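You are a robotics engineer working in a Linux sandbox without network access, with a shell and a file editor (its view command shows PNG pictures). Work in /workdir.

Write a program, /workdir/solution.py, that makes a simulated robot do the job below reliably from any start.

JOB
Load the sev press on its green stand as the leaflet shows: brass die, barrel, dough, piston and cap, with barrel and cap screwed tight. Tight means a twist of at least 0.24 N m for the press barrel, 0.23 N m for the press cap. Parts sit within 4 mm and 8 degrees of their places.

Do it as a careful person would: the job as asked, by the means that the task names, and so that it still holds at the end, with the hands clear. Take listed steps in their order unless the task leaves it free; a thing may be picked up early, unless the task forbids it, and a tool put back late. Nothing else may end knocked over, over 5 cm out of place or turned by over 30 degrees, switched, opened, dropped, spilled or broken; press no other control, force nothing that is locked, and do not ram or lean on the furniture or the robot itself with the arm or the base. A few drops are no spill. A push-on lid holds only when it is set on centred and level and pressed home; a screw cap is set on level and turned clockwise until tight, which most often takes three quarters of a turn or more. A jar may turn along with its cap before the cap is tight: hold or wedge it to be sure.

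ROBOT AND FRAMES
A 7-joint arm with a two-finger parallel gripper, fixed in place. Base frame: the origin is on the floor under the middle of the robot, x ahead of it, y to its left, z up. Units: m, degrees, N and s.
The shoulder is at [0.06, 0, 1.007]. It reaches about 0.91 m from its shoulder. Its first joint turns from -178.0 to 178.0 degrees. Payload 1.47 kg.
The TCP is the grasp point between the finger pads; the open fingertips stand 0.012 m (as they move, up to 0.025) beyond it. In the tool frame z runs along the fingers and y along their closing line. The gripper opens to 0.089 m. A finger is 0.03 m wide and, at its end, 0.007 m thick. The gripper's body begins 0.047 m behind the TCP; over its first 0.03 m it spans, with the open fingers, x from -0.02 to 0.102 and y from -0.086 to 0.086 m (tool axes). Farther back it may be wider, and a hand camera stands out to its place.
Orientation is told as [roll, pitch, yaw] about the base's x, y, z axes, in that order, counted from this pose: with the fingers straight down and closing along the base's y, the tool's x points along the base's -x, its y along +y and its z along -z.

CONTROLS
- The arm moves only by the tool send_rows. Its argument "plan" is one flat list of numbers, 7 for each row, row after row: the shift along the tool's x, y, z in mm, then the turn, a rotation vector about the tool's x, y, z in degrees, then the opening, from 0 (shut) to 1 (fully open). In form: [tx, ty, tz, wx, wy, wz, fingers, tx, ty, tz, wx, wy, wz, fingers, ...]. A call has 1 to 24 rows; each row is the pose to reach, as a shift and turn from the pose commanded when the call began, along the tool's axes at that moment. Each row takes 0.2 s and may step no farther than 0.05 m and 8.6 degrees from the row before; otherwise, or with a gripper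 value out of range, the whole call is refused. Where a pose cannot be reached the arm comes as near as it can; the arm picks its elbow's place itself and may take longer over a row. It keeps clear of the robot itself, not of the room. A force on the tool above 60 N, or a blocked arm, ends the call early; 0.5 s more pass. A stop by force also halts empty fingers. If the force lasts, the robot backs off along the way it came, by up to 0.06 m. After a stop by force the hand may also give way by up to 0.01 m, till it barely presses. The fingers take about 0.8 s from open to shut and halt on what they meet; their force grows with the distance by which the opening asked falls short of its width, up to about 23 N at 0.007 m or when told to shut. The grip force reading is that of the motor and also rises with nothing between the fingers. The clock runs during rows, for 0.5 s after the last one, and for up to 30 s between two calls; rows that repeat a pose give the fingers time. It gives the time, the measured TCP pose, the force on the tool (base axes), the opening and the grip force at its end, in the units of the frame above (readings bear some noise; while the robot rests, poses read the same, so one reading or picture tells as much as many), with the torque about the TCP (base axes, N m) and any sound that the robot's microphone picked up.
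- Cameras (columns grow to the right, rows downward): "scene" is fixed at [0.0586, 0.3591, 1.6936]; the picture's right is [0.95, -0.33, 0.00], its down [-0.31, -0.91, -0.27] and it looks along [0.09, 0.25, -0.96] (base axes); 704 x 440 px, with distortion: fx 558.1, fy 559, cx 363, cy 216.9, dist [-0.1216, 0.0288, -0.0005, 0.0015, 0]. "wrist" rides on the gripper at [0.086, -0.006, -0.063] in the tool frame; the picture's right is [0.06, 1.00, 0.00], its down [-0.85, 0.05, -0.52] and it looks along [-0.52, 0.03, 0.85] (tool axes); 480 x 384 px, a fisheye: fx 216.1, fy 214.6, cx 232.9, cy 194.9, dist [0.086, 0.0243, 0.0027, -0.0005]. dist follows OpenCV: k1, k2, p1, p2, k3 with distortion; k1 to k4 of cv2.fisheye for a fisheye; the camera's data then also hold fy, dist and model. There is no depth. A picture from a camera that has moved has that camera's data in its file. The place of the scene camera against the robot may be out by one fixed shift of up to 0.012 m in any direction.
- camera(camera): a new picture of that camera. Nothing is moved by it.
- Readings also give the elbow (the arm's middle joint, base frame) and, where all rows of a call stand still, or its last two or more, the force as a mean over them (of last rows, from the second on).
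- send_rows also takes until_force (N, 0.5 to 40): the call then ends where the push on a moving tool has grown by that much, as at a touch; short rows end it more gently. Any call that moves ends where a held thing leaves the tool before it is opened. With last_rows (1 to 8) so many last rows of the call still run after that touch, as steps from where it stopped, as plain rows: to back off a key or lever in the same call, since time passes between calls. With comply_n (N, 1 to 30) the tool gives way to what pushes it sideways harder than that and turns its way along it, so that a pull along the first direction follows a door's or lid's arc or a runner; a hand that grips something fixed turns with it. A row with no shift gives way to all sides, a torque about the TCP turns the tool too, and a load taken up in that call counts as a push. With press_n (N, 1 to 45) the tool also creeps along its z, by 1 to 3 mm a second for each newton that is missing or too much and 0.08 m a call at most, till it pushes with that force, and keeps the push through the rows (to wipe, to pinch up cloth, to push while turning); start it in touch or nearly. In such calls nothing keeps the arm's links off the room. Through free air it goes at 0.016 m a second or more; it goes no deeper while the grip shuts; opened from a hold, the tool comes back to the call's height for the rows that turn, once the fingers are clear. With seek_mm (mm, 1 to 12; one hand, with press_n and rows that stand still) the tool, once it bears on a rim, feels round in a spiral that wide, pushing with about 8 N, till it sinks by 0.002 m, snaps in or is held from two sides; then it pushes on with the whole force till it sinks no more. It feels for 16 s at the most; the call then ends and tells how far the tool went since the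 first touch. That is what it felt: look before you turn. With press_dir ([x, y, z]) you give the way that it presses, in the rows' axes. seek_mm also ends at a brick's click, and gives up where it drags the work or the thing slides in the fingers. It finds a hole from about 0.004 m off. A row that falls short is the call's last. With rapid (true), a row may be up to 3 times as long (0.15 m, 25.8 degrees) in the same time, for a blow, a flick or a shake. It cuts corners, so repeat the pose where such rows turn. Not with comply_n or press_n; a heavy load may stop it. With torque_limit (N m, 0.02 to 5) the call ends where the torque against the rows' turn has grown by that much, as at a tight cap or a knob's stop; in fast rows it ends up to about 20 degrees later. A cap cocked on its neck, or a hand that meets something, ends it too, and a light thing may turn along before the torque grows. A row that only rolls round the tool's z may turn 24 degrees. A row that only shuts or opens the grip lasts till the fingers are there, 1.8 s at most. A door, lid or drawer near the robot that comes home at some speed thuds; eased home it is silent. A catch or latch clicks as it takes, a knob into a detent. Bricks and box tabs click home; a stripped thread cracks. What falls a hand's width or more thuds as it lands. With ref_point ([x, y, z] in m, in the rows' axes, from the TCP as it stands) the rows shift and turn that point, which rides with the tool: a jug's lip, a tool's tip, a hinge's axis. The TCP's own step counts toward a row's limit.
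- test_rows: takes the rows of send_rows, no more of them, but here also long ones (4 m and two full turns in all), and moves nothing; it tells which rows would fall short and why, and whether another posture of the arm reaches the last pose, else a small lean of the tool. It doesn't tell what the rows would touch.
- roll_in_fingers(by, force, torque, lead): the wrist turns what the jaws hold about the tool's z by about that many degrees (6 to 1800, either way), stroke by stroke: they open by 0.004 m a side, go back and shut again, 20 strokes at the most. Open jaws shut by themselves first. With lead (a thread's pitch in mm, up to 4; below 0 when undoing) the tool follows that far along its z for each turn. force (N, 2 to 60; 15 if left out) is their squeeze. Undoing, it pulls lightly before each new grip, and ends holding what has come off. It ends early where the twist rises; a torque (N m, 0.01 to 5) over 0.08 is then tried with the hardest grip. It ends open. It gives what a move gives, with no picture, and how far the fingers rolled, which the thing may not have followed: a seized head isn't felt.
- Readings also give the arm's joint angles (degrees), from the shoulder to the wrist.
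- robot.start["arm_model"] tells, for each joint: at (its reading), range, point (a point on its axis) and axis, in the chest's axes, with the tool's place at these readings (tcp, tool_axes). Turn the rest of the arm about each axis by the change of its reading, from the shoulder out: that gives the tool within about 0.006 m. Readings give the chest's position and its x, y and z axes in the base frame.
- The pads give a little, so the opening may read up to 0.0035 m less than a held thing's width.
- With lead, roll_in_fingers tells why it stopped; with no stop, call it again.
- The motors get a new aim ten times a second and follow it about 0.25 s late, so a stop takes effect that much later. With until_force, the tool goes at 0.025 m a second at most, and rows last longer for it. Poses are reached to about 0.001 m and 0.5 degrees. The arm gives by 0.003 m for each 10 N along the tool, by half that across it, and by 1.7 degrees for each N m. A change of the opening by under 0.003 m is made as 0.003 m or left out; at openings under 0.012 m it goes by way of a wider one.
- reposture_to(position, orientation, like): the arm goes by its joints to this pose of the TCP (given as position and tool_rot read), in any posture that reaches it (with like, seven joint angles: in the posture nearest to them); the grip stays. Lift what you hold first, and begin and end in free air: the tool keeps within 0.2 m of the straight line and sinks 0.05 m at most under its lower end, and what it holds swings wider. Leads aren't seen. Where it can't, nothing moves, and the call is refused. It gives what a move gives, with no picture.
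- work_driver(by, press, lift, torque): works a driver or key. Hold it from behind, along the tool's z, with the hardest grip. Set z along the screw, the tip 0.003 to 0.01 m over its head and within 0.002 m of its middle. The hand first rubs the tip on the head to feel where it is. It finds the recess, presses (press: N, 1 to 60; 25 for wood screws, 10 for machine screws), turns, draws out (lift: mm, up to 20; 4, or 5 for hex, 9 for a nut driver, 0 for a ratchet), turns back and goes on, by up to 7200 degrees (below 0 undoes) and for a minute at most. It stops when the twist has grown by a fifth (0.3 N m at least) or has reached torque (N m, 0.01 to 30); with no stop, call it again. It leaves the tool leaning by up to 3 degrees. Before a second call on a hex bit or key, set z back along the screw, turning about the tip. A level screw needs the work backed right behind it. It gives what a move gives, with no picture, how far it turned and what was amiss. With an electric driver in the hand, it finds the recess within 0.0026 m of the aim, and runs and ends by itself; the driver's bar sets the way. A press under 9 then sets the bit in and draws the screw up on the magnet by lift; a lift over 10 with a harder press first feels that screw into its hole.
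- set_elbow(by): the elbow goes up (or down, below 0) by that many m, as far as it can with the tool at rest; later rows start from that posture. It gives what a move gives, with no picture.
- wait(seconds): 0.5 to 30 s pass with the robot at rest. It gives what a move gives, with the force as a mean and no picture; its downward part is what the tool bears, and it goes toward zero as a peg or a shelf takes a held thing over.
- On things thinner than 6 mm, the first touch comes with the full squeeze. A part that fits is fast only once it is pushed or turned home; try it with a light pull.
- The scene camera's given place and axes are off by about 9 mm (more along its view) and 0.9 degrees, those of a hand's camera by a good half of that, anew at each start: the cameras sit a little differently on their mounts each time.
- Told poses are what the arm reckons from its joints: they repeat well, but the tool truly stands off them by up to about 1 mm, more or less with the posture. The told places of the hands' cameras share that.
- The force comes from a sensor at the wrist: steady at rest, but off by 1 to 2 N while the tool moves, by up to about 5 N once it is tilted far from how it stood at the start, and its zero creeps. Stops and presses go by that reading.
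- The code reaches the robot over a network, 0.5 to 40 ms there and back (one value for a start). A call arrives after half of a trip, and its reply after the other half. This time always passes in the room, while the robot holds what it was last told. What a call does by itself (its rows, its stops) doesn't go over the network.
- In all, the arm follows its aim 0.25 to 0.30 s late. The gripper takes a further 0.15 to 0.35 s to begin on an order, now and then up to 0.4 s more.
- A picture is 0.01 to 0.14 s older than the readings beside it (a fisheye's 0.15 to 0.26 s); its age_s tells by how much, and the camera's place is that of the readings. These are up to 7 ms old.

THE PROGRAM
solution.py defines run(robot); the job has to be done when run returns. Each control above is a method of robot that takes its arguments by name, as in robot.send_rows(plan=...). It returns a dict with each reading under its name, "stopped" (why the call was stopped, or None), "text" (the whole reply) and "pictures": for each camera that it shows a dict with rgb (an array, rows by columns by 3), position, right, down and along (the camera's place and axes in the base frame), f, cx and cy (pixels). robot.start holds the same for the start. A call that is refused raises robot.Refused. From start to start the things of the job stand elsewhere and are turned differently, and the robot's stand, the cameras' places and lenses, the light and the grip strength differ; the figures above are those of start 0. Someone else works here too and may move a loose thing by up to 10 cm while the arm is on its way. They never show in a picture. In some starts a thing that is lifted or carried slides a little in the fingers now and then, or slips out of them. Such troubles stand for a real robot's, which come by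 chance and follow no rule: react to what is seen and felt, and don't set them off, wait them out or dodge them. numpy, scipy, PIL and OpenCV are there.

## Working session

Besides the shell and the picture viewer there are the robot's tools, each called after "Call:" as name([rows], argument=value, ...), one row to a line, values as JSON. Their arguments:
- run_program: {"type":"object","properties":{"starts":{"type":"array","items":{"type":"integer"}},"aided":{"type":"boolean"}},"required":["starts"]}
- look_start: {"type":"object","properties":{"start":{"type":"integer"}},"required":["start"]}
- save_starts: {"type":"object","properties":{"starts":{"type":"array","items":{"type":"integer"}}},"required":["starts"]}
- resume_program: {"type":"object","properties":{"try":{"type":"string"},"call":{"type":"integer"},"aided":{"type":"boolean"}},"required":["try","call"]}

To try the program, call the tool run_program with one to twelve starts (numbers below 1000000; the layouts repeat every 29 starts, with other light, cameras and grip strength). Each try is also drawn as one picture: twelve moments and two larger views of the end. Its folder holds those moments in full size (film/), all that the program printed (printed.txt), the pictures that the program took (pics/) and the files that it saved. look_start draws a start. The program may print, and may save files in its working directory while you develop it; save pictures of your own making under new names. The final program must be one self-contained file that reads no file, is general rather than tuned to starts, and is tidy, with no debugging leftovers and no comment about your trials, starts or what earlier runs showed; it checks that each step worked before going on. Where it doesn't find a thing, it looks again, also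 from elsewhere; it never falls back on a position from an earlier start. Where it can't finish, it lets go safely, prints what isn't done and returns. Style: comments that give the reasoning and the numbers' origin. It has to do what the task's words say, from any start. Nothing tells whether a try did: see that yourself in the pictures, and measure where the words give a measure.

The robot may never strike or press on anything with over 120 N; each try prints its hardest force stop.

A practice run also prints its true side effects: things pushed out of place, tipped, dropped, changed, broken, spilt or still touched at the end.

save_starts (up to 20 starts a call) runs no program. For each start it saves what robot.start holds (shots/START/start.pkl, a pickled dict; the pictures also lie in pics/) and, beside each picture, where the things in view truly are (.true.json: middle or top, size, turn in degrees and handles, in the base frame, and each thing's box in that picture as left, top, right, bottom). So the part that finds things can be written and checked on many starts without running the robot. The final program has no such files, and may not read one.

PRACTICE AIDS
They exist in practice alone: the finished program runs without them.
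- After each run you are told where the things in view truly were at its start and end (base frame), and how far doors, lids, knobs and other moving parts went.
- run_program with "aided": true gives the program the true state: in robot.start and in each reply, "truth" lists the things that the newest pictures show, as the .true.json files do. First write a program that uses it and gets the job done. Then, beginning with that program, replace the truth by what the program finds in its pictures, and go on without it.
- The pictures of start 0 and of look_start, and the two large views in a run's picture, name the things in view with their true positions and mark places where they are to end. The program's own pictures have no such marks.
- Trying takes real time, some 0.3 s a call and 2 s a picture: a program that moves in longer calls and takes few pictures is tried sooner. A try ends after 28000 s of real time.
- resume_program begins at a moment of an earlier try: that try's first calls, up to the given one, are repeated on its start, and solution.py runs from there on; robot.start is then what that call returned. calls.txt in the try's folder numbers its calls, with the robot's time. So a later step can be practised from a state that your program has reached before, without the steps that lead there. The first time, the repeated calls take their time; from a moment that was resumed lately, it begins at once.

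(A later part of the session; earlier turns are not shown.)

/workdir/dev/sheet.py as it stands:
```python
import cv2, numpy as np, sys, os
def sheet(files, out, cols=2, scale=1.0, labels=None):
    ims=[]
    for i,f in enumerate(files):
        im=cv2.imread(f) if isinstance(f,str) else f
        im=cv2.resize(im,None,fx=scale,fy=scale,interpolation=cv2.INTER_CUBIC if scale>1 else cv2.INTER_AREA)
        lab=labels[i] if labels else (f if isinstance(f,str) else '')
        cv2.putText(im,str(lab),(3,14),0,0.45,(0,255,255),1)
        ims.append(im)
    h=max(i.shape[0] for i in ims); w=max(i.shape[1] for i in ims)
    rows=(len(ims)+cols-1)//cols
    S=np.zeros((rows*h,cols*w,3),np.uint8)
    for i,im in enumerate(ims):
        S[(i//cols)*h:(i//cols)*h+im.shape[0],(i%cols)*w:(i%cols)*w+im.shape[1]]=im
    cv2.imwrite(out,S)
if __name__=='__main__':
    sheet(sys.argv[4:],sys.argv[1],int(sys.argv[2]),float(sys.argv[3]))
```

View /workdir/pics/s1.png

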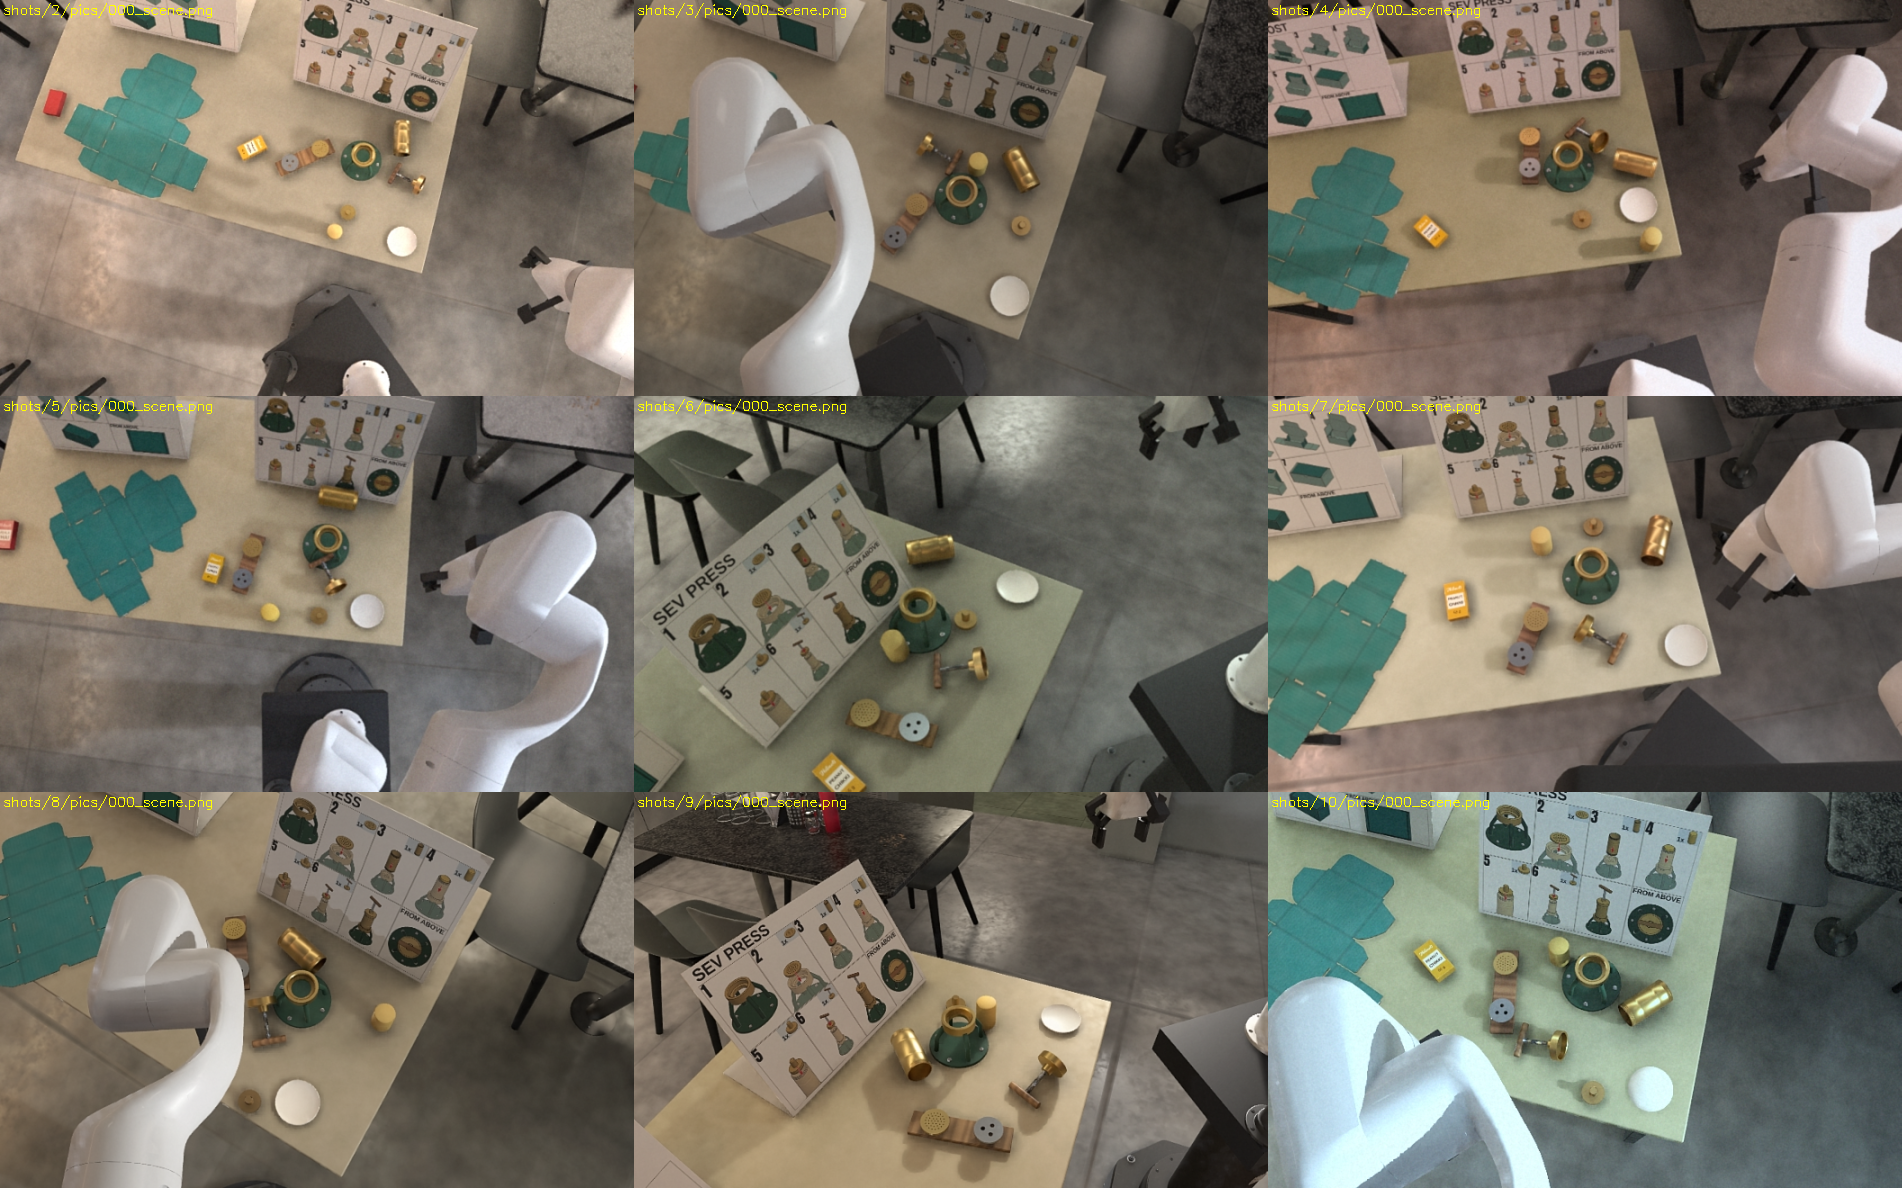

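View /workdir/pics/s2.png

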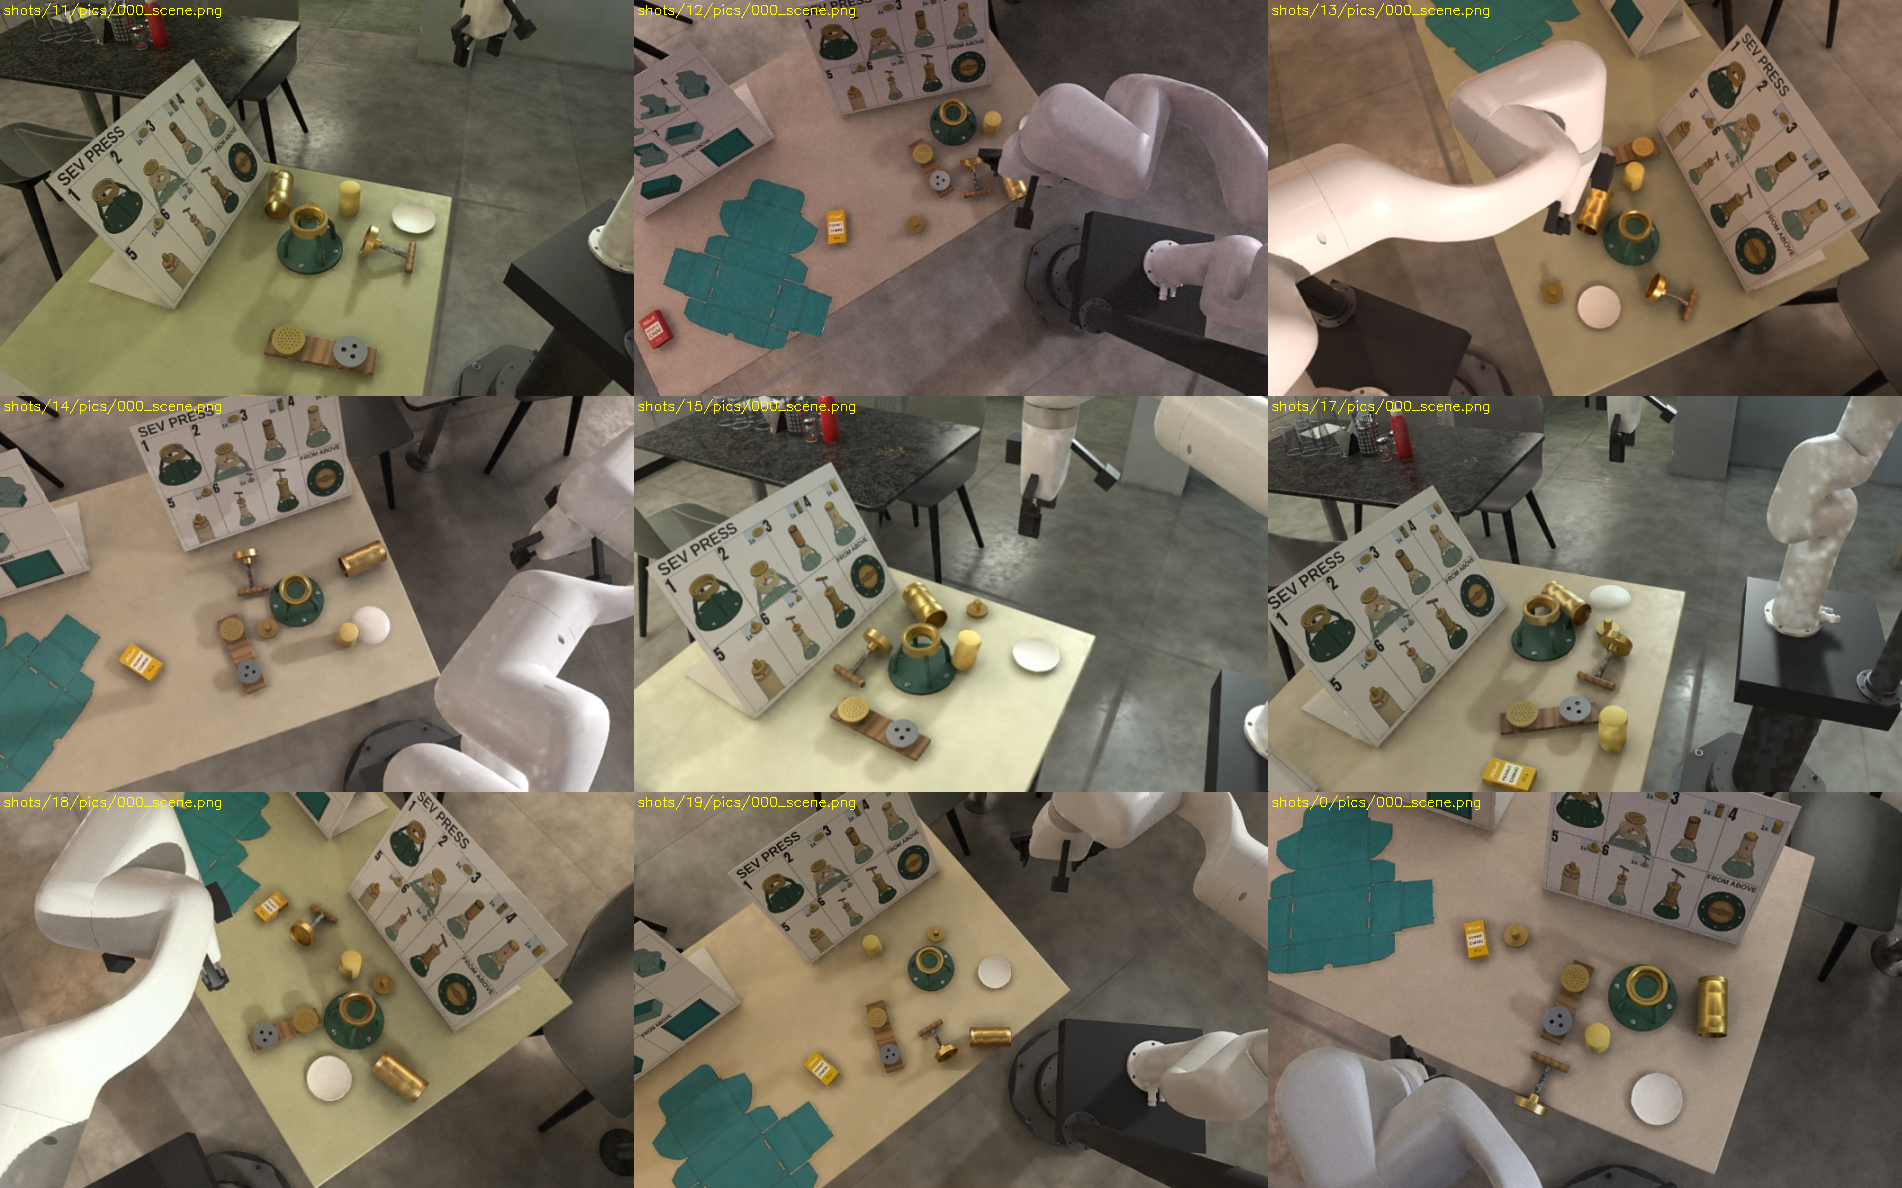

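```bash
cd /workdir; cat > dev/tab.py <<'E'
import json,glob,os,pickle,numpy as np
ss=sorted(int(d) for d in os.listdir('shots'))
T={}
for s in ss:
    T[s]={}
    for f in glob.glob(f'shots/{s}/pics/*.true.json'):
        for t in json.load(open(f))['things']: T[s][t['name']]=t
names=sorted({n for s in T for n in T[s]})
print(names)
for n in ['press barrel','press cap','gram flour dough','press piston','brass sev die']:
    print(n)
    for s in ss:
        if n in T[s] and (s<29 or n=='press barrel'):
            t=T[s][n]; print(' ',s,t['centre'],t['size'],t['yaw'],t['tilt'],t['foot_top_z'], {k:v for k,v in t.items() if k not in('name','centre','size','yaw','tilt','foot_top_z','box')} or '')
for s in ss[:29]:
    st=pickle.load(open(f'shots/{s}/start.pkl','rb'))
    print(s,st['position'],st['tool_rot'],st['joint angles'],st['chest position'][2],st['pictures']['scene']['position'],st['pictures']['scene']['f'],st['pictures']['wrist']['f'])
E
python3 dev/tab.py
```

```text
['brass sev die', 'die rest', 'dough saucer', 'gram flour dough', 'leaflet', 'peanut chikki bar', 'press barrel', 'press cap', 'press piston', 'steel gathiya die', 'teal mailer right back ear', 'teal mailer right inner wall', 'teal mailer right lid wing', 'teal mailer right outer wall', 'teal mailer right wall top']
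press barrel
  0 [0.344, 0.493, 0.773] [0.056, 0.056, 0.108] -114.0 90 [0.745, 0.801] 
  1 [0.552, 0.378, 0.773] [0.053, 0.053, 0.101] 6.0 90 [0.746, 0.799] 
  2 [0.53, 0.486, 0.777] [0.048, 0.048, 0.092] 51.0 90 [0.753, 0.801] 
  3 [0.532, 0.413, 0.78] [0.053, 0.053, 0.102] -94.0 90 [0.754, 0.807] 
  4 [0.596, -0.113, 0.773] [0.054, 0.054, 0.104] -120.0 90 [0.746, 0.8] 
  5 [0.711, -0.005, 0.769] [0.056, 0.056, 0.107] -11.0 90 [0.73, 0.807] 
  6 [0.598, 0.466, 0.779] [0.052, 0.052, 0.1] 79.0 90 [0.753, 0.805] 
  7 [0.375, 0.47, 0.77] [0.055, 0.055, 0.105] 26.0 90 [0.743, 0.797] 
  8 [0.315, 0.652, 0.769] [0.051, 0.051, 0.098] 121.0 90 [0.744, 0.795] 
  9 [0.242, 0.716, 0.761] [0.049, 0.049, 0.094] 7.0 90 [0.736, 0.786] 
  10 [0.462, 0.429, 0.765] [0.05, 0.05, 0.097] -2.0 90 [0.74, 0.79] 
  11 [0.56, 0.511, 0.767] [0.055, 0.055, 0.106] -34.0 90 [0.74, 0.795] 
  12 [0.192, 0.443, 0.78] [0.052, 0.052, 0.1] 32.0 90 [0.754, 0.806] 
  13 [0.319, 0.522, 0.769] [0.049, 0.049, 0.093] -92.0 90 [0.745, 0.794] 
  15 [0.742, -0.028, 0.772] [0.052, 0.052, 0.101] -37.0 90 [0.746, 0.799] 
  17 [0.537, 0.12, 0.769] [0.055, 0.055, 0.106] -32.0 90 [0.741, 0.796] 
  18 [0.591, 0.1, 0.765] [0.055, 0.055, 0.106] 111.0 90 [0.737, 0.792] 
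  19 [0.099, 0.4, 0.765] [0.049, 0.049, 0.094] -85.0 90 [0.741, 0.79] 
  20 [0.628, -0.03, 0.778] [0.05, 0.05, 0.096] -137.0 90 [0.753, 0.803] 
  21 [0.419, 0.503, 0.777] [0.05, 0.05, 0.096] 50.0 90 [0.752, 0.802] 
  22 [0.386, 0.458, 0.767] [0.052, 0.052, 0.101] -124.0 90 [0.741, 0.793] 
  23 [0.302, 0.385, 0.766] [0.056, 0.056, 0.107] 57.0 90 [0.738, 0.794] 
  25 [0.281, 0.538, 0.778] [0.049, 0.049, 0.095] 76.0 90 [0.754, 0.803] 
  26 [0.296, 0.349, 0.769] [0.053, 0.053, 0.103] -56.0 90 [0.742, 0.796] 
  27 [0.314, 0.435, 0.768] [0.053, 0.053, 0.102] -68.0 90 [0.742, 0.794] 
  28 [0.13, 0.661, 0.772] [0.05, 0.05, 0.095] 124.0 90 [0.747, 0.797] 
  29 [0.344, 0.493, 0.773] [0.056, 0.056, 0.108] -114.0 90 [0.745, 0.801] 
  30 [0.552, 0.378, 0.773] [0.053, 0.053, 0.101] 6.0 90 [0.746, 0.799] 
  31 [0.53, 0.486, 0.777] [0.048, 0.048, 0.092] 51.0 90 [0.753, 0.801] 
  32 [0.532, 0.413, 0.78] [0.053, 0.053, 0.102] -94.0 90 [0.754, 0.807] 
  33 [0.596, -0.113, 0.773] [0.054, 0.054, 0.104] -120.0 90 [0.746, 0.8] 
  34 [0.711, -0.005, 0.769] [0.056, 0.056, 0.107] -11.0 90 [0.73, 0.807] 
  35 [0.598, 0.465, 0.779] [0.052, 0.052, 0.1] 79.0 90 [0.753, 0.805] 
  36 [0.375, 0.47, 0.77] [0.055, 0.055, 0.105] 26.0 90 [0.743, 0.797] 
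  37 [0.315, 0.652, 0.769] [0.051, 0.051, 0.098] 121.0 90 [0.744, 0.795] 
  45 [0.348, 0.223, 0.761] [0.052, 0.052, 0.1] -15.0 90 [0.735, 0.787] 
press cap
  0 [-0.007, 0.47, 0.755] [0.076, 0.064, 0.104] 137.0 93 [0.72, 0.79] 
  1 [0.476, 0.444, 0.768] [0.071, 0.06, 0.097] -142.0 102 [0.723, 0.813] 
  2 [0.474, 0.387, 0.77] [0.065, 0.055, 0.089] -155.0 106 [0.731, 0.809] 
  3 [0.384, 0.544, 0.773] [0.071, 0.061, 0.098] 32.0 105 [0.73, 0.817] 
  4 [0.709, -0.018, 0.765] [0.073, 0.062, 0.1] 124.0 106 [0.721, 0.809] 
  5 [0.492, 0.028, 0.764] [0.075, 0.064, 0.103] 116.0 102 [0.722, 0.807] 
  6 [0.311, 0.52, 0.771] [0.07, 0.06, 0.096] 159.0 106 [0.729, 0.813] 
  7 [0.117, 0.418, 0.762] [0.073, 0.063, 0.101] 14.0 106 [0.718, 0.806] 
  8 [0.211, 0.52, 0.762] [0.069, 0.058, 0.094] -2.0 106 [0.721, 0.803] 
  9 [0.118, 0.51, 0.754] [0.066, 0.056, 0.091] -154.0 106 [0.714, 0.794] 
  10 [0.251, 0.482, 0.758] [0.068, 0.058, 0.093] -138.0 106 [0.717, 0.798] 
  11 [0.309, 0.405, 0.759] [0.074, 0.063, 0.102] -47.0 106 [0.715, 0.804] 
  12 [0.182, 0.54, 0.773] [0.07, 0.06, 0.096] -68.0 106 [0.73, 0.815] 
  13 [0.516, 0.401, 0.762] [0.065, 0.056, 0.09] 85.0 106 [0.723, 0.802] 
  15 [0.783, 0.142, 0.765] [0.071, 0.06, 0.097] 168.0 106 [0.722, 0.807] 
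  17 [0.411, 0.256, 0.761] [0.074, 0.063, 0.102] 168.0 106 [0.716, 0.805] 
  18 [0.611, 0.496, 0.757] [0.074, 0.063, 0.102] 115.0 106 [0.712, 0.801] 
  19 [0.082, 0.521, 0.758] [0.066, 0.056, 0.09] 127.0 106 [0.719, 0.798] 
  20 [0.386, 0.206, 0.77] [0.067, 0.057, 0.093] -25.0 106 [0.73, 0.811] 
  21 [0.092, 0.484, 0.77] [0.067, 0.057, 0.092] -58.0 106 [0.73, 0.81] 
  22 [0.209, 0.377, 0.759] [0.07, 0.06, 0.097] 36.0 106 [0.717, 0.802] 
  23 [0.148, 0.49, 0.758] [0.075, 0.064, 0.103] 88.0 106 [0.713, 0.803] 
  25 [0.214, 0.419, 0.771] [0.066, 0.057, 0.091] 141.0 106 [0.731, 0.811] 
  26 [0.456, 0.491, 0.761] [0.072, 0.061, 0.098] -109.0 106 [0.718, 0.805] 
  27 [0.178, 0.437, 0.76] [0.071, 0.06, 0.097] -142.0 106 [0.718, 0.803] 
  28 [0.066, 0.536, 0.765] [0.067, 0.057, 0.091] -142.0 106 [0.725, 0.805] 
gram flour dough
  0 [0.119, 0.51, 0.781] [0.046, 0.045, 0.071] -71.0 0 [0.745, 0.816] 
  1 [0.175, 0.622, 0.78] [0.043, 0.042, 0.067] 167.0 0 [0.746, 0.813] 
  2 [0.227, 0.385, 0.783] [0.04, 0.039, 0.061] 159.0 0 [0.753, 0.814] 
  3 [0.446, 0.471, 0.787] [0.044, 0.043, 0.067] -103.0 0 [0.754, 0.821] 
  4 [0.394, -0.087, 0.78] [0.045, 0.044, 0.069] 76.0 0 [0.746, 0.815] 
  5 [0.386, 0.187, 0.777] [0.046, 0.045, 0.071] 81.0 0 [0.741, 0.812] 
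  6 [0.388, 0.615, 0.789] [0.043, 0.042, 0.066] 165.0 11 [0.75, 0.827] 
  7 [0.198, 0.664, 0.777] [0.045, 0.044, 0.069] -33.0 0 [0.743, 0.812] 
  8 [0.439, 0.471, 0.776] [0.042, 0.041, 0.065] -176.0 0 [0.744, 0.808] 
  9 [0.294, 0.547, 0.768] [0.041, 0.04, 0.062] -141.0 0 [0.736, 0.799] 
  10 [0.384, 0.612, 0.772] [0.042, 0.041, 0.064] 138.0 0 [0.74, 0.804] 
  11 [0.457, 0.397, 0.775] [0.046, 0.045, 0.07] -44.0 0 [0.74, 0.81] 
  12 [0.329, 0.523, 0.787] [0.043, 0.042, 0.066] 6.0 0 [0.754, 0.82] 
  13 [0.372, 0.619, 0.776] [0.04, 0.039, 0.062] -168.0 0 [0.745, 0.807] 
  15 [0.614, 0.061, 0.782] [0.043, 0.042, 0.067] -156.0 11 [0.745, 0.82] 
  17 [0.358, 0.415, 0.776] [0.046, 0.045, 0.07] 163.0 0 [0.741, 0.811] 
  18 [0.627, 0.36, 0.772] [0.046, 0.044, 0.07] 123.0 0 [0.737, 0.807] 
  19 [0.299, 0.704, 0.772] [0.04, 0.039, 0.062] -19.0 0 [0.741, 0.803] 
  20 [0.513, 0.079, 0.784] [0.041, 0.04, 0.064] 139.0 0 [0.753, 0.816] 
  21 [0.336, 0.366, 0.784] [0.041, 0.04, 0.063] 66.0 0 [0.752, 0.816] 
  22 [0.244, 0.551, 0.774] [0.043, 0.042, 0.066] 2.0 0 [0.741, 0.807] 
  23 [0.237, 0.461, 0.773] [0.046, 0.045, 0.071] 52.0 0 [0.738, 0.809] 
  25 [0.329, 0.212, 0.785] [0.041, 0.04, 0.063] -137.0 0 [0.754, 0.816] 
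  26 [0.507, 0.244, 0.776] [0.044, 0.043, 0.068] 56.0 0 [0.742, 0.81] 
  27 [0.388, 0.254, 0.775] [0.044, 0.043, 0.067] -74.0 0 [0.742, 0.809] 
  28 [0.14, 0.574, 0.779] [0.041, 0.04, 0.063] -120.0 0 [0.747, 0.81] 
press piston
  0 [0.039, 0.764, 0.762] [0.048, 0.048, 0.033] 93.0 0 [0.745, 0.778] 
  1 [0.37, 0.411, 0.762] [0.045, 0.045, 0.031] -169.0 0 [0.746, 0.778] 
  2 [0.289, 0.407, 0.767] [0.041, 0.041, 0.029] 65.0 0 [0.753, 0.782] 
  3 [0.466, 0.298, 0.769] [0.045, 0.045, 0.032] 96.0 0 [0.754, 0.785] 
  4 [0.492, 0.052, 0.762] [0.046, 0.046, 0.032] 77.0 0 [0.746, 0.778] 
  5 [0.378, 0.056, 0.758] [0.048, 0.048, 0.033] 108.0 0 [0.741, 0.775] 
  6 [0.411, 0.462, 0.768] [0.045, 0.045, 0.031] -55.0 0 [0.753, 0.784] 
  7 [0.316, 0.61, 0.759] [0.047, 0.047, 0.033] -177.0 0 [0.743, 0.775] 
  8 [0.15, 0.373, 0.759] [0.044, 0.044, 0.03] 37.0 0 [0.744, 0.774] 
  9 [0.36, 0.591, 0.751] [0.042, 0.042, 0.029] -143.0 0 [0.736, 0.766] 
  10 [0.28, 0.348, 0.755] [0.043, 0.043, 0.03] -60.0 0 [0.74, 0.77] 
  11 [0.497, 0.473, 0.756] [0.047, 0.047, 0.033] -89.0 0 [0.74, 0.773] 
  12 [0.037, 0.661, 0.77] [0.045, 0.045, 0.031] 34.0 0 [0.754, 0.785] 
  13 [0.295, 0.336, 0.759] [0.042, 0.042, 0.029] 125.0 0 [0.745, 0.774] 
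  15 [0.648, -0.083, 0.762] [0.045, 0.045, 0.031] -38.0 0 [0.746, 0.777] 
  17 [0.436, 0.153, 0.757] [0.047, 0.047, 0.033] 106.0 0 [0.741, 0.774] 
  18 [0.675, 0.292, 0.754] [0.047, 0.047, 0.033] -96.0 0 [0.737, 0.77] 
  19 [0.351, 0.551, 0.756] [0.042, 0.042, 0.029] -83.0 0 [0.741, 0.77] 
  20 [0.698, 0.163, 0.768] [0.043, 0.043, 0.03] 22.0 0 [0.753, 0.782] 
  21 [0.285, 0.463, 0.767] [0.043, 0.043, 0.03] -151.0 0 [0.752, 0.782] 
  22 [0.383, 0.338, 0.756] [0.045, 0.045, 0.031] -46.0 0 [0.741, 0.772] 
  23 [0.3, 0.553, 0.754] [0.048, 0.048, 0.033] 81.0 0 [0.738, 0.771] 
  25 [0.434, 0.401, 0.768] [0.042, 0.042, 0.029] 141.0 0 [0.754, 0.783] 
  26 [0.25, 0.614, 0.758] [0.046, 0.046, 0.032] 21.0 0 [0.742, 0.774] 
  27 [0.492, 0.422, 0.757] [0.045, 0.045, 0.031] 8.0 0 [0.742, 0.773] 
  28 [0.415, 0.571, 0.762] [0.042, 0.042, 0.03] 101.0 0 [0.747, 0.777] 
brass sev die
  0 [0.12, 0.636, 0.767] [0.055, 0.055, 0.004] 32.0 0 [0.765, 0.77] 
  1 [0.337, 0.567, 0.769] [0.052, 0.052, 0.004] -140.0 0 [0.767, 0.771] 
  2 [0.328, 0.593, 0.775] [0.047, 0.047, 0.004] 170.0 0 [0.773, 0.777] 
  3 [0.276, 0.459, 0.777] [0.052, 0.052, 0.004] -127.0 0 [0.775, 0.779] 
  4 [0.74, 0.128, 0.77] [0.053, 0.053, 0.004] -157.0 0 [0.768, 0.772] 
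  5 [0.571, 0.237, 0.762] [0.055, 0.055, 0.004] -38.0 0 [0.76, 0.764] 
  6 [0.289, 0.705, 0.776] [0.051, 0.051, 0.004] 65.0 0 [0.774, 0.778] 
  7 [0.057, 0.551, 0.764] [0.053, 0.053, 0.004] -140.0 0 [0.762, 0.766] 
  8 [0.185, 0.737, 0.766] [0.05, 0.05, 0.004] 68.0 0 [0.764, 0.768] 
  9 [0.088, 0.711, 0.759] [0.048, 0.048, 0.004] -112.0 0 [0.757, 0.761] 
  10 [0.283, 0.657, 0.763] [0.049, 0.049, 0.004] 57.0 0 [0.761, 0.765] 
  11 [0.244, 0.665, 0.762] [0.054, 0.054, 0.004] 55.0 0 [0.76, 0.764] 
  12 [0.216, 0.681, 0.775] [0.051, 0.051, 0.004] -140.0 0 [0.773, 0.777] 
  13 [0.371, 0.702, 0.768] [0.048, 0.048, 0.004] -132.0 0 [0.766, 0.77] 
  15 [0.735, 0.252, 0.769] [0.051, 0.051, 0.004] 176.0 0 [0.767, 0.771] 
  17 [0.515, 0.417, 0.762] [0.054, 0.054, 0.004] 19.0 0 [0.76, 0.764] 
  18 [0.482, 0.299, 0.76] [0.054, 0.054, 0.004] -3.0 0 [0.758, 0.763] 
  19 [0.123, 0.672, 0.761] [0.048, 0.048, 0.004] 33.0 0 [0.76, 0.763] 
  20 [0.671, 0.337, 0.775] [0.049, 0.049, 0.004] -132.0 0 [0.773, 0.777] 
  21 [0.097, 0.607, 0.775] [0.049, 0.049, 0.004] 42.0 0 [0.773, 0.777] 
  22 [0.164, 0.572, 0.764] [0.051, 0.051, 0.004] 49.0 0 [0.762, 0.766] 
  23 [0.238, 0.679, 0.76] [0.055, 0.055, 0.004] -148.0 0 [0.758, 0.763] 
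  25 [0.248, 0.645, 0.777] [0.048, 0.048, 0.004] 44.0 0 [0.775, 0.778] 
  26 [0.3, 0.482, 0.764] [0.052, 0.052, 0.004] 59.0 0 [0.762, 0.766] 
  27 [0.296, 0.627, 0.765] [0.052, 0.052, 0.004] 40.0 0 [0.763, 0.767] 
  28 [0.039, 0.708, 0.768] [0.049, 0.049, 0.004] 74.0 0 [0.766, 0.77] 
0 [-0.123, 0.4492, 1.055] [0.0, -0.1, 0.0] [111.6, 1.0, 0.6, 101.3, -0.1, 77.7, -67.8] 1.0072 [0.0586 0.3591 1.6936] 558.1 216.1
1 [0.1756, 0.4303, 1.0682] [0.0, 0.0, 0.0] [74.3, -6.6, 0.6, 107.5, 0.1, 79.0, -105.1] 1.0071 [0.058  0.5691 1.7168] 426.4 210.1
2 [0.5105, 0.0435, 1.0279] [-0.1, -0.1, 0.0] [94.4, -30.2, -73.3, 111.0, -29.4, 79.9, -150.8] 1.007 [0.1893 0.359  1.8292] 441.4 208.7
3 [0.1714, 0.4915, 1.1254] [0.1, 0.1, 0.0] [76.7, 6.6, 0.5, 83.1, 0.1, 90.3, -102.8] 1.0069 [0.2666 0.2615 1.7172] 450.9 214.8
4 [0.3814, -0.2622, 1.0773] [0.0, 0.0, 0.0] [-36.4, -12.5, -2.5, 112.0, -0.5, 80.5, 141.3] 1.0069 [0.1752 0.128  1.7641] 477.3 210.6
5 [0.4091, -0.1691, 1.1185] [0.1, 0.2, 0.1] [-36.3, -16.7, 8.5, 108.9, 2.5, 87.8, 151.7] 1.0069 [0.3134 0.1094 1.7391] 399.2 213.5
6 [0.4024, 0.0891, 1.0787] [0.1, 0.1, 0.2] [70.7, -35.0, -40.7, 120.9, -21.8, 87.4, -143.6] 1.007 [-0.1043  0.6925  1.5878] 546.4 209.2
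7 [0.2866, 0.2741, 1.0391] [0.0, 0.0, 0.0] [49.6, -24.0, 0.7, 128.4, 0.3, 75.6, -129.8] 1.0069 [-0.0823  0.291   1.6958] 495.3 216.0
8 [0.1392, 0.4842, 1.0341] [0.0, -0.1, 0.2] [80.2, 2.2, 0.6, 103.3, -0.1, 74.5, -99.4] 1.0069 [0.2364 0.2282 1.7227] 553.7 205.5
9 [0.3978, 0.2368, 1.0514] [0.0, 0.0, 0.1] [46.5, -13.2, -10.2, 116.7, -2.4, 76.3, -142.9] 1.007 [-0.3237  0.7908  1.4373] 520.9 225.6
10 [0.0812, 0.4082, 1.1173] [0.0, 0.0, 0.0] [86.2, -12.7, 0.7, 105.6, 0.1, 87.1, -93.2] 1.0068 [0.1591 0.2346 1.7102] 564.9 216.1
11 [0.454, 0.0896, 1.0246] [0.0, 0.0, 0.0] [55.0, -18.4, -37.1, 122.1, -11.5, 73.2, -157.2] 1.0069 [-0.1126  0.8123  1.4225] 498.2 216.2
12 [0.1402, 0.4575, 1.0648] [0.0, 0.0, 0.0] [79.4, -3.0, 0.7, 104.2, 0.0, 78.8, -100.0] 1.007 [-0.0316  0.5551  1.7181] 423.4 220.8
13 [0.313, 0.4042, 1.0448] [0.0, 0.0, 0.0] [57.4, -0.5, 0.5, 104.7, 0.0, 75.8, -122.1] 1.007 [0.4133 0.1112 1.693 ] 542.8 215.8
14 [0.4058, -0.1463, 1.0559] [0.1, -0.2, 0.0] [-101.6, -46.3, 54.1, 119.9, 36.0, 91.3, 123.0] 1.0069 [0.2228 0.2977 1.7173] 514.6 212.2
15 [0.5336, -0.0198, 1.0393] [0.0, 0.0, 0.0] [-108.4, -52.0, 72.2, 102.3, 49.0, 95.9, 141.0] 1.007 [0.3937 0.6544 1.4406] 559.3 235.4
17 [0.4742, -0.0994, 1.0383] [0.0, 0.0, 0.0] [-48.9, -12.3, 32.1, 116.1, 6.8, 74.5, 160.8] 1.0069 [0.2485 0.8947 1.4415] 553.7 228.1
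18 [0.3578, 0.3593, 1.1052] [-0.1, 0.0, -0.1] [50.2, -1.8, 0.2, 96.3, -0.1, 85.5, -129.6] 1.007 [0.3675 0.0506 1.6752] 500.9 196.9
19 [0.4199, 0.3298, 1.0332] [0.0, 0.0, 0.0] [40.6, 1.8, 1.9, 104.0, -0.1, 74.2, -137.5] 1.0071 [-9.0000e-04  4.8920e-01  1.7695e+00] 465.5 227.3
20 [0.4521, -0.0963, 1.0412] [0.0, 0.0, -0.1] [-41.8, -16.2, 24.5, 119.8, 6.9, 75.1, 160.1] 1.0069 [0.3601 0.346  1.6872] 576.2 225.1
21 [0.4262, 0.3216, 1.0586] [0.0, 0.1, 0.0] [39.3, 1.6, 2.0, 100.1, 0.0, 78.5, -138.7] 1.0069 [0.1115 0.3825 1.7524] 471.3 224.3
22 [-0.0814, 0.4557, 1.1081] [0.0, 0.0, 0.0] [106.2, 0.3, 1.0, 93.4, 0.0, 86.3, -72.8] 1.0069 [0.09   0.3049 1.6884] 559.3 230.2
23 [0.2729, 0.4242, 1.027] [0.0, 0.0, 0.0] [61.4, -0.8, 1.9, 108.0, 0.0, 72.9, -116.7] 1.0071 [0.1043 0.4742 1.7272] 483.9 219.2
24 [0.3597, 0.1218, 1.1054] [-0.1, -0.3, 0.2] [63.6, -35.2, -28.2, 121.1, -16.0, 90.5, -140.5] 1.0069 [0.1941 0.25   1.6938] 553.7 227.0
25 [0.1298, 0.4412, 1.1048] [0.0, 0.0, -0.1] [80.7, -5.7, 0.3, 100.7, 0.0, 85.1, -98.9] 1.007 [0.2486 0.179  1.7427] 380.5 205.5
26 [0.2746, 0.4552, 1.1081] [0.0, 0.0, 0.0] [63.9, 5.7, 0.9, 86.9, -0.1, 87.3, -115.2] 1.007 [-0.3048  0.4361  1.4229] 582.0 214.4
27 [0.2521, 0.3598, 1.0835] [0.0, 0.0, 0.0] [61.2, -13.7, 0.6, 112.1, 0.1, 81.6, -118.3] 1.0072 [0.0715 0.4423 1.7346] 542.8 232.6
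28 [-0.1357, 0.3943, 1.0622] [0.0, 0.0, 0.0] [117.9, -7.6, -1.4, 109.6, -0.2, 78.0, -63.4] 1.0072 [0.0298 0.2843 1.6878] 564.9 213.4
29 [0.402, 0.3518, 1.0662] [0.0, 0.0, 0.0] [44.4, 2.2, 1.5, 98.1, -0.1, 79.7, -134.1] 1.0069 [0.0475 0.3727 1.7241] 513.5 213.7
```

```bash
cd /workdir; cat > dev/base0.py <<'E'
import numpy as np, cv2, pickle, time
from scipy.spatial.transform import Rotation as Rot
R0 = np.diag([-1.0, 1.0, -1.0])
def rot(axis, deg):
    a=np.asarray(axis,float); return Rot.from_rotvec(a/np.linalg.norm(a)*np.radians(deg)).as_matrix()
def from_rpy(rpy): return Rot.from_euler('xyz', rpy, degrees=True).as_matrix() @ R0
def to_rpy(R): return Rot.from_matrix(R @ R0).as_euler('xyz', degrees=True)
def down(az, lean=0):
    "tool x (camera side) toward azimuth az; lean>0 swings fingers toward the camera side"
    return rot([0,0,1], az-180) @ R0 @ rot([0,1,0], lean)
class Arm:
    def __init__(s, robot):
        s.r=robot; s.take(robot.start); s.sync(); s.g=min(1,s.last['grip_width']/0.0888); s.log=[]
    def take(s, o):
        s.last=o; s.p=np.array(o['position'],float); s.R=from_rpy(o['tool_rot']); return o
    def sync(s): s.cp=s.p.copy(); s.cR=s.R.copy()
    def rows(s, poses):
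        out=[]
        for p,R,g in poses:
            out+=list(s.cR.T@(p-s.cp)*1000)+list(Rot.from_matrix(s.cR.T@R).as_rotvec(degrees=True))+[g]
        return [float(v) for v in out]
    def send(s, poses, **kw):
        o=s.take(s.r.send_rows(plan=s.rows(poses), **kw))
        s.g=poses[-1][2]
        if o['stopped'] or 'press_n' in kw or 'comply_n' in kw: s.sync()
        else: s.cp,s.cR=poses[-1][0].copy(),poses[-1][1].copy()
        return o
    def move(s, p=None, R=None, g=None, step=0.04, turn=8, **kw):
        p=s.cp if p is None else np.array(p,float); R=s.cR if R is None else R; g=s.g if g is None else g
        w=Rot.from_matrix(s.cR.T@R).as_rotvec()
        n=max(1,int(np.ceil(max(np.linalg.norm(p-s.cp)/step, np.degrees(np.linalg.norm(w))/turn))))
        ps=[(s.cp+(p-s.cp)*k/n, s.cR@Rot.from_rotvec(w*k/n).as_matrix(), g) for k in range(1,n+1)]
        for i in range(0,n,20):
            o=s.send(ps[i:i+20],**kw)
            if o['stopped']: print('STOP',o['stopped']); break
        return o
    def grip(s,w,**kw): return s.send([(s.cp,s.cR,min(1,w/0.0888))],**kw)
    def pic(s,cam='wrist',tag=''):
        o=s.r.camera(camera=cam); c=dict(o['pictures'][cam]); c['tag']=tag; c['tp']=s.p.copy(); c['tR']=s.R.copy(); c['truth']=o.get('truth'); s.log.append(c); return o
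    def save(s): pickle.dump(s.log,open('views.pkl','wb'))
E
cat > dev/cam.py <<'E'
import numpy as np, cv2
def axes(c): return np.array([c['right'],c['down'],c['along']],float)
def K(c): return np.array([[c['f'],0,c['cx']],[0,c['fy'],c['cy']],[0,0,1.]])
def ray(c,uv):
    uv=np.array(uv,float).reshape(-1,1,2)
    n=cv2.fisheye.undistortPoints(uv,K(c),np.array(c['dist'],float)) if c['model']=='fisheye' else cv2.undistortPoints(uv,K(c),np.array(c['dist'],float))
    return np.c_[n.reshape(-1,2),np.ones(len(n))]@axes(c)
def onz(c,uv,z):
    d=ray(c,uv); p=np.array(c['position']); return p+d*((z-p[2])/d[:,2:])
E
python3 -c "
import sys; sys.path.insert(0,'dev')
from cam import *; import json
c=json.load(open('start0/pics/000_scene.json'))
print(onz(c,[[416,228]],0.752),onz(c,[[421,213]],0.83),onz(c,[[305,107],[520,168]],0.745))
import glob
for f in glob.glob('shots/*/pics/*true.json'):
    for t in json.load(open(f))['things']:
        if t['name']=='leaflet': print(f,t)
" | head
```

```text
[[0.22450572 0.55720701 0.752     ]] [[0.22708649 0.56150255 0.83      ]] [[0.11089847 0.84571244 0.745     ]
 [0.44533262 0.60223005 0.745     ]]
shots/13/pics/000_wrist.true.json {'name': 'leaflet', 'centre': [0.593, 0.681, 0.878], 'size': [0.42, 0.193, 0.265], 'yaw': -50.0, 'tilt': 0, 'foot_top_z': [0.745, 1.01], 'box': [259, 151, 499, 362]}
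shots/13/pics/000_scene.true.json {'name': 'leaflet', 'centre': [0.593, 0.681, 0.878], 'size': [0.42, 0.193, 0.265], 'yaw': -50.0, 'tilt': 0, 'foot_top_z': [0.745, 1.01], 'box': [430, 25, 680, 327]}
shots/31/pics/000_wrist.true.json {'name': 'leaflet', 'centre': [0.588, 0.701, 0.886], 'size': [0.42, 0.193, 0.265], 'yaw': -53.0, 'tilt': 0, 'foot_top_z': [0.753, 1.018], 'box': [285, 131, 534, 394]}
shots/31/pics/000_scene.true.json {'name': 'leaflet', 'centre': [0.588, 0.701, 0.886], 'size': [0.42, 0.193, 0.265], 'yaw': -53.0, 'tilt': 0, 'foot_top_z': [0.753, 1.018], 'box': [3, 11, 277, 323]}
```

```bash
cd /workdir; cat dev/base0.py > solution.py; cat >> solution.py <<'E'
CAM=np.array([0.086,-0.006,-0.063]); AL=np.array([-0.52,0.03,0.85])
def look(a,t,az,lean,d,tag=''):
    R=down(az,lean); p=np.array(t)-R@(CAM+AL*d)
    o=a.move(p,R); print(tag,np.round(p,3),o['position'],o['joint angles'],o['t'])
    a.pic(tag=tag)
def run(robot):
    a=Arm(robot)
    print(robot.start.get('truth'))
    print([m for m in dir(robot) if not m.startswith('_')])
    S=np.array([0.226,0.56,0.83])
    a.move([0.15,0.45,1.05],down(180))
    look(a,S,180,31,0.22,'top')
    look(a,S,180,0,0.16,'ring')
    look(a,S,180,-25,0.16,'ringlow')
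    a.move([0.2,0.55,1.0],down(180))
    look(a,[0.32,0.77,0.87],215,-20,0.24,'leaflet')
    look(a,[0.25,0.83,0.87],215,-20,0.19,'leafletL')
    look(a,[0.38,0.74,0.90],215,-20,0.19,'leafletR')
    a.move([0.3,0.5,1.0],down(180))
    look(a,[0.344,0.493,0.773],156,10,0.17,'barrel')
    look(a,[0.344,0.493,0.773],66,0,0.2,'barrel2')
    a.move([0.1,0.5,1.0],down(120))
    look(a,[-0.007,0.47,0.77],137,10,0.17,'cap')
    look(a,[-0.007,0.47,0.77],227,0,0.17,'cap2')
    a.move([0.1,0.5,0.95],down(180))
    look(a,[0.119,0.51,0.79],180,0,0.18,'dough')
    look(a,[0.12,0.636,0.77],180,0,0.2,'die')
    look(a,[0.039,0.764,0.76],180,0,0.17,'piston')
    print(a.last['text'])
    a.save()
E
```

```text
(no output)
```

Call:
run_program(starts=[0], aided=true)

```text
start 0: the program ran to its end; ended at 34 s after 31 calls; force stops 0; side effects: none; picture: runs/004_start0/film.png
truly, at the start (base frame, m): brass sev die middle [0.12, 0.636, 0.767], turned 32.0 degrees; gram flour dough middle [0.119, 0.51, 0.781], turned -71.0 degrees; press piston middle [0.039, 0.764, 0.762], turned 93.0 degrees; press barrel middle [0.344, 0.493, 0.773], turned -114.0 degrees; press cap middle [-0.007, 0.47, 0.755], turned 137.0 degrees; steel gathiya die middle [0.061, 0.568, 0.767], turned 47.0 degrees; die rest middle [0.092, 0.602, 0.755], turned -43.0 degrees; dough saucer middle [0.185, 0.371, 0.749], turned 72.0 degrees
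truly, at the end (base frame, m): brass sev die middle [0.12, 0.636, 0.767], turned 32.0 degrees; gram flour dough middle [0.119, 0.51, 0.781], turned -71.0 degrees; press piston middle [0.039, 0.764, 0.762], turned 93.0 degrees; press barrel middle [0.344, 0.493, 0.773], turned -114.0 degrees; press cap middle [-0.007, 0.47, 0.755], turned 137.0 degrees; die rest middle [0.092, 0.602, 0.755], turned -43.0 degrees; steel gathiya die middle [0.061, 0.568, 0.767], turned 47.0 degrees; peanut chikki bar middle [-0.039, 0.784, 0.753], turned -8.0 degrees; leaflet middle [0.345, 0.797, 0.878], turned -37.0 degrees; teal mailer right inner wall middle [-0.133, 0.91, 0.746], turned to 0.0 degrees (shut 90.0, open 0.0); teal mailer right wall top middle [-0.166, 0.917, 0.746], turned to 0.0 degrees (shut 90.0, open 0.0); teal mailer right front ear middle [-0.229, 0.843, 0.746], turned to -0.0 degrees (shut 90.0, open 0.0); dough saucer middle [0.185, 0.371, 0.749], turned 72.0 degrees; teal mailer right outer wall middle [-0.2, 0.925, 0.746], turned to -0.0 degrees (shut 90.0, open 0.0); teal mailer right back ear middle [-0.191, 1.012, 0.746], turned to 0.0 degrees (shut 90.0, open 0.0)
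truly, parts that move: teal mailer right inner wall turns from 90 (shut) to 0 (open) degrees: 0 at the start, 0 to 0 on the way, 0 at the end; teal mailer right wall top turns from 90 (shut) to 0 (open) degrees: 0 at the start, 0 to 0 on the way, 0 at the end; teal mailer right front ear turns from 90 (shut) to 0 (open) degrees: -0 at the start, -0 to -0 on the way, -0 at the end; teal mailer right outer wall turns from 90 (shut) to 0 (open) degrees: -0 at the start, -0 to -0 on the way, -0 at the end; teal mailer right back ear turns from 90 (shut) to 0 (open) degrees: 0 at the start, 0 to 0 on the way, 0 at the end
5, 0.778]}, {'name': 'press barrel', 'centre': [0.344, 0.493, 0.773], 'size': [0.056, 0.056, 0.108], 'yaw': -114.0, 'tilt': 90, 'foot_top_z': [0.745, 0.801]}, {'name': 'press cap', 'centre': [-0.007, 0.47, 0.755], 'size': [0.076, 0.064, 0.104], 'yaw': 137.0, 'tilt': 93, 'foot_top_z': [0.72, 0.79]}, {'name': 'steel gathiya die', 'centre': [0.061, 0.568, 0.767], 'size': [0.055, 0.055, 0.004], 'yaw': 47.0, 'tilt': 0, 'foot_top_z': [0.765, 0.77]}, {'name': 'die rest', 'centre': [0.092, 0.602, 0.755], 'size': [0.043, 0.167, 0.02], 'yaw': -43.0, 'tilt': 0, 'foot_top_z': [0.745, 0.765]}, {'name': 'dough saucer', 'centre': [0.185, 0.371, 0.749], 'size': [0.095, 0.09, 0.009], 'yaw': 72.0, 'tilt': 0, 'foot_top_z': [0.745, 0.754]}]
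['Refused', 'start']
top [0.266 0.559 0.951] [0.2654, 0.5597, 0.9501] [70.2, 41.3, -18.6, 64.2, 36.7, 95.8, -128.7] 3.7
ring [0.229 0.561 0.903] [0.2281, 0.5609, 0.9034] [96.0, 27.9, -27.9, 93.7, 14.6, 61.9, -116.0] 5.2
ringlow [0.198 0.561 0.897] [0.199, 0.561, 0.8985] [117.0, 27.5, -38.2, 102.7, -10.4, 52.1, -91.2] 6.7
leaflet [0.251 0.72  0.989] [0.251, 0.7207, 0.9885] [88.5, 53.4, -23.7, 41.8, 6.2, 71.8, -139.8] 10.1
leafletL [0.212 0.804 0.958] [0.2443, 0.7331, 0.9837] [84.6, 63.6, -21.9, 22.8, 6.5, 80.0, -138.2] 11.7
leafletR [0.342 0.714 0.988] [0.3747, 0.6435, 1.0128] [78.9, 38.8, -20.0, 62.7, 2.9, 62.7, -150.9] 14.1
barrel [0.355 0.489 0.854] [0.3865, 0.4186, 0.8784] [73.1, 21.5, -27.6, 106.4, 22.4, 60.0, -121.6] 17.4
barrel2 [0.351 0.509 0.88 ] [0.3838, 0.4387, 0.9052] [92.1, 23.3, -44.0, 104.4, 18.8, 59.6, -25.1] 20.4
cap [0.002 0.463 0.851] [0.034, 0.3916, 0.8765] [123.1, -13.4, -32.4, 147.5, 0.0, 36.8, -45.9] 24.0
cap2 [-0.009  0.469  0.852] [0.0224, 0.398, 0.8767] [134.6, -7.7, -39.0, 139.7, -6.6, 46.2, -126.8] 27.0
dough [0.111 0.511 0.88 ] [0.1443, 0.4402, 0.9053] [119.7, 0.3, -40.7, 127.4, 0.5, 52.3, -101.2] 29.7
die [0.102 0.636 0.877] [0.1342, 0.565, 0.9027] [115.5, 27.5, -39.5, 98.0, 19.7, 61.5, -110.3] 31.9
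piston [0.037 0.765 0.842] [0.0684, 0.6936, 0.8663] [103.4, 57.2, -30.3, 52.1, 26.0, 76.2, -100.7] 33.5
t: 33.5
position: [0.0684, 0.6936, 0.8663]
tool_rot: [0.0, 0.1, -0.1]
wrist_force: [-0.1, -0.1, -0.4]
torque: [0.02, -0.01, -0.01]
grip_width: 0.0888
gripper_force: 0.1
joint angles: [103.4, 57.2, -30.3, 52.1, 26.0, 76.2, -100.7]
elbow: [0.023, 0.27, 1.1281]
joints allow a turn about the tool's z of: [280.0, -80.0]
chest position: [-0.0, 0.0, 1.0072]
chest axes: [[1.0, 0.0, 0.0], [0.0, 1.0, 0.0], [0.0, 0.0, 1.0]]
```

```bash
cd /workdir; ls runs/004_start0 runs/004_start0/pics | head -50 | tr '\n' ' '; head -20 runs/004_start0/calls.txt | cut -c1-200; P=$(ls runs/004_start0/pics/*wrist.png); python3 dev/sheet.py pics/a.png 3 1.4 $(echo $P | cut -d' ' -f2-7);  python3 dev/sheet.py pics/b.png 3 1.4 $(echo $P | cut -d' ' -f8-14)
```

```text
runs/004_start0: calls.txt film film.png pics printed.txt solution.py views.pkl  runs/004_start0/pics: 000_scene.json 000_scene.png 000_wrist.json 000_wrist.png 003_wrist.json 003_wrist.png 006_wrist.json 006_wrist.png 008_wrist.json 008_wrist.png 011_wrist.json 011_wrist.png 014_wrist.json 014_wrist.png 016_wrist.json 016_wrist.png 020_wrist.json 020_wrist.png 022_wrist.json 022_wrist.png 026_wrist.json 026_wrist.png 028_wrist.json 028_wrist.png 032_wrist.json 032_wrist.png 034_wrist.json 034_wrist.png 036_wrist.json 036_wrist.png 1 2.0 s send_rows
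2 3.7 s send_rows
3 3.7 s camera
4 5.2 s send_rows
5 5.3 s camera
6 6.7 s send_rows
7 6.7 s camera
8 8.2 s send_rows
9 10.1 s send_rows
10 10.2 s camera
11 11.7 s send_rows
12 11.8 s camera
13 14.1 s send_rows
14 14.2 s camera
15 16.0 s send_rows
16 17.4 s send_rows
17 17.4 s camera
18 20.4 s send_rows
19 20.4 s camera
20 22.4 s send_rows
```

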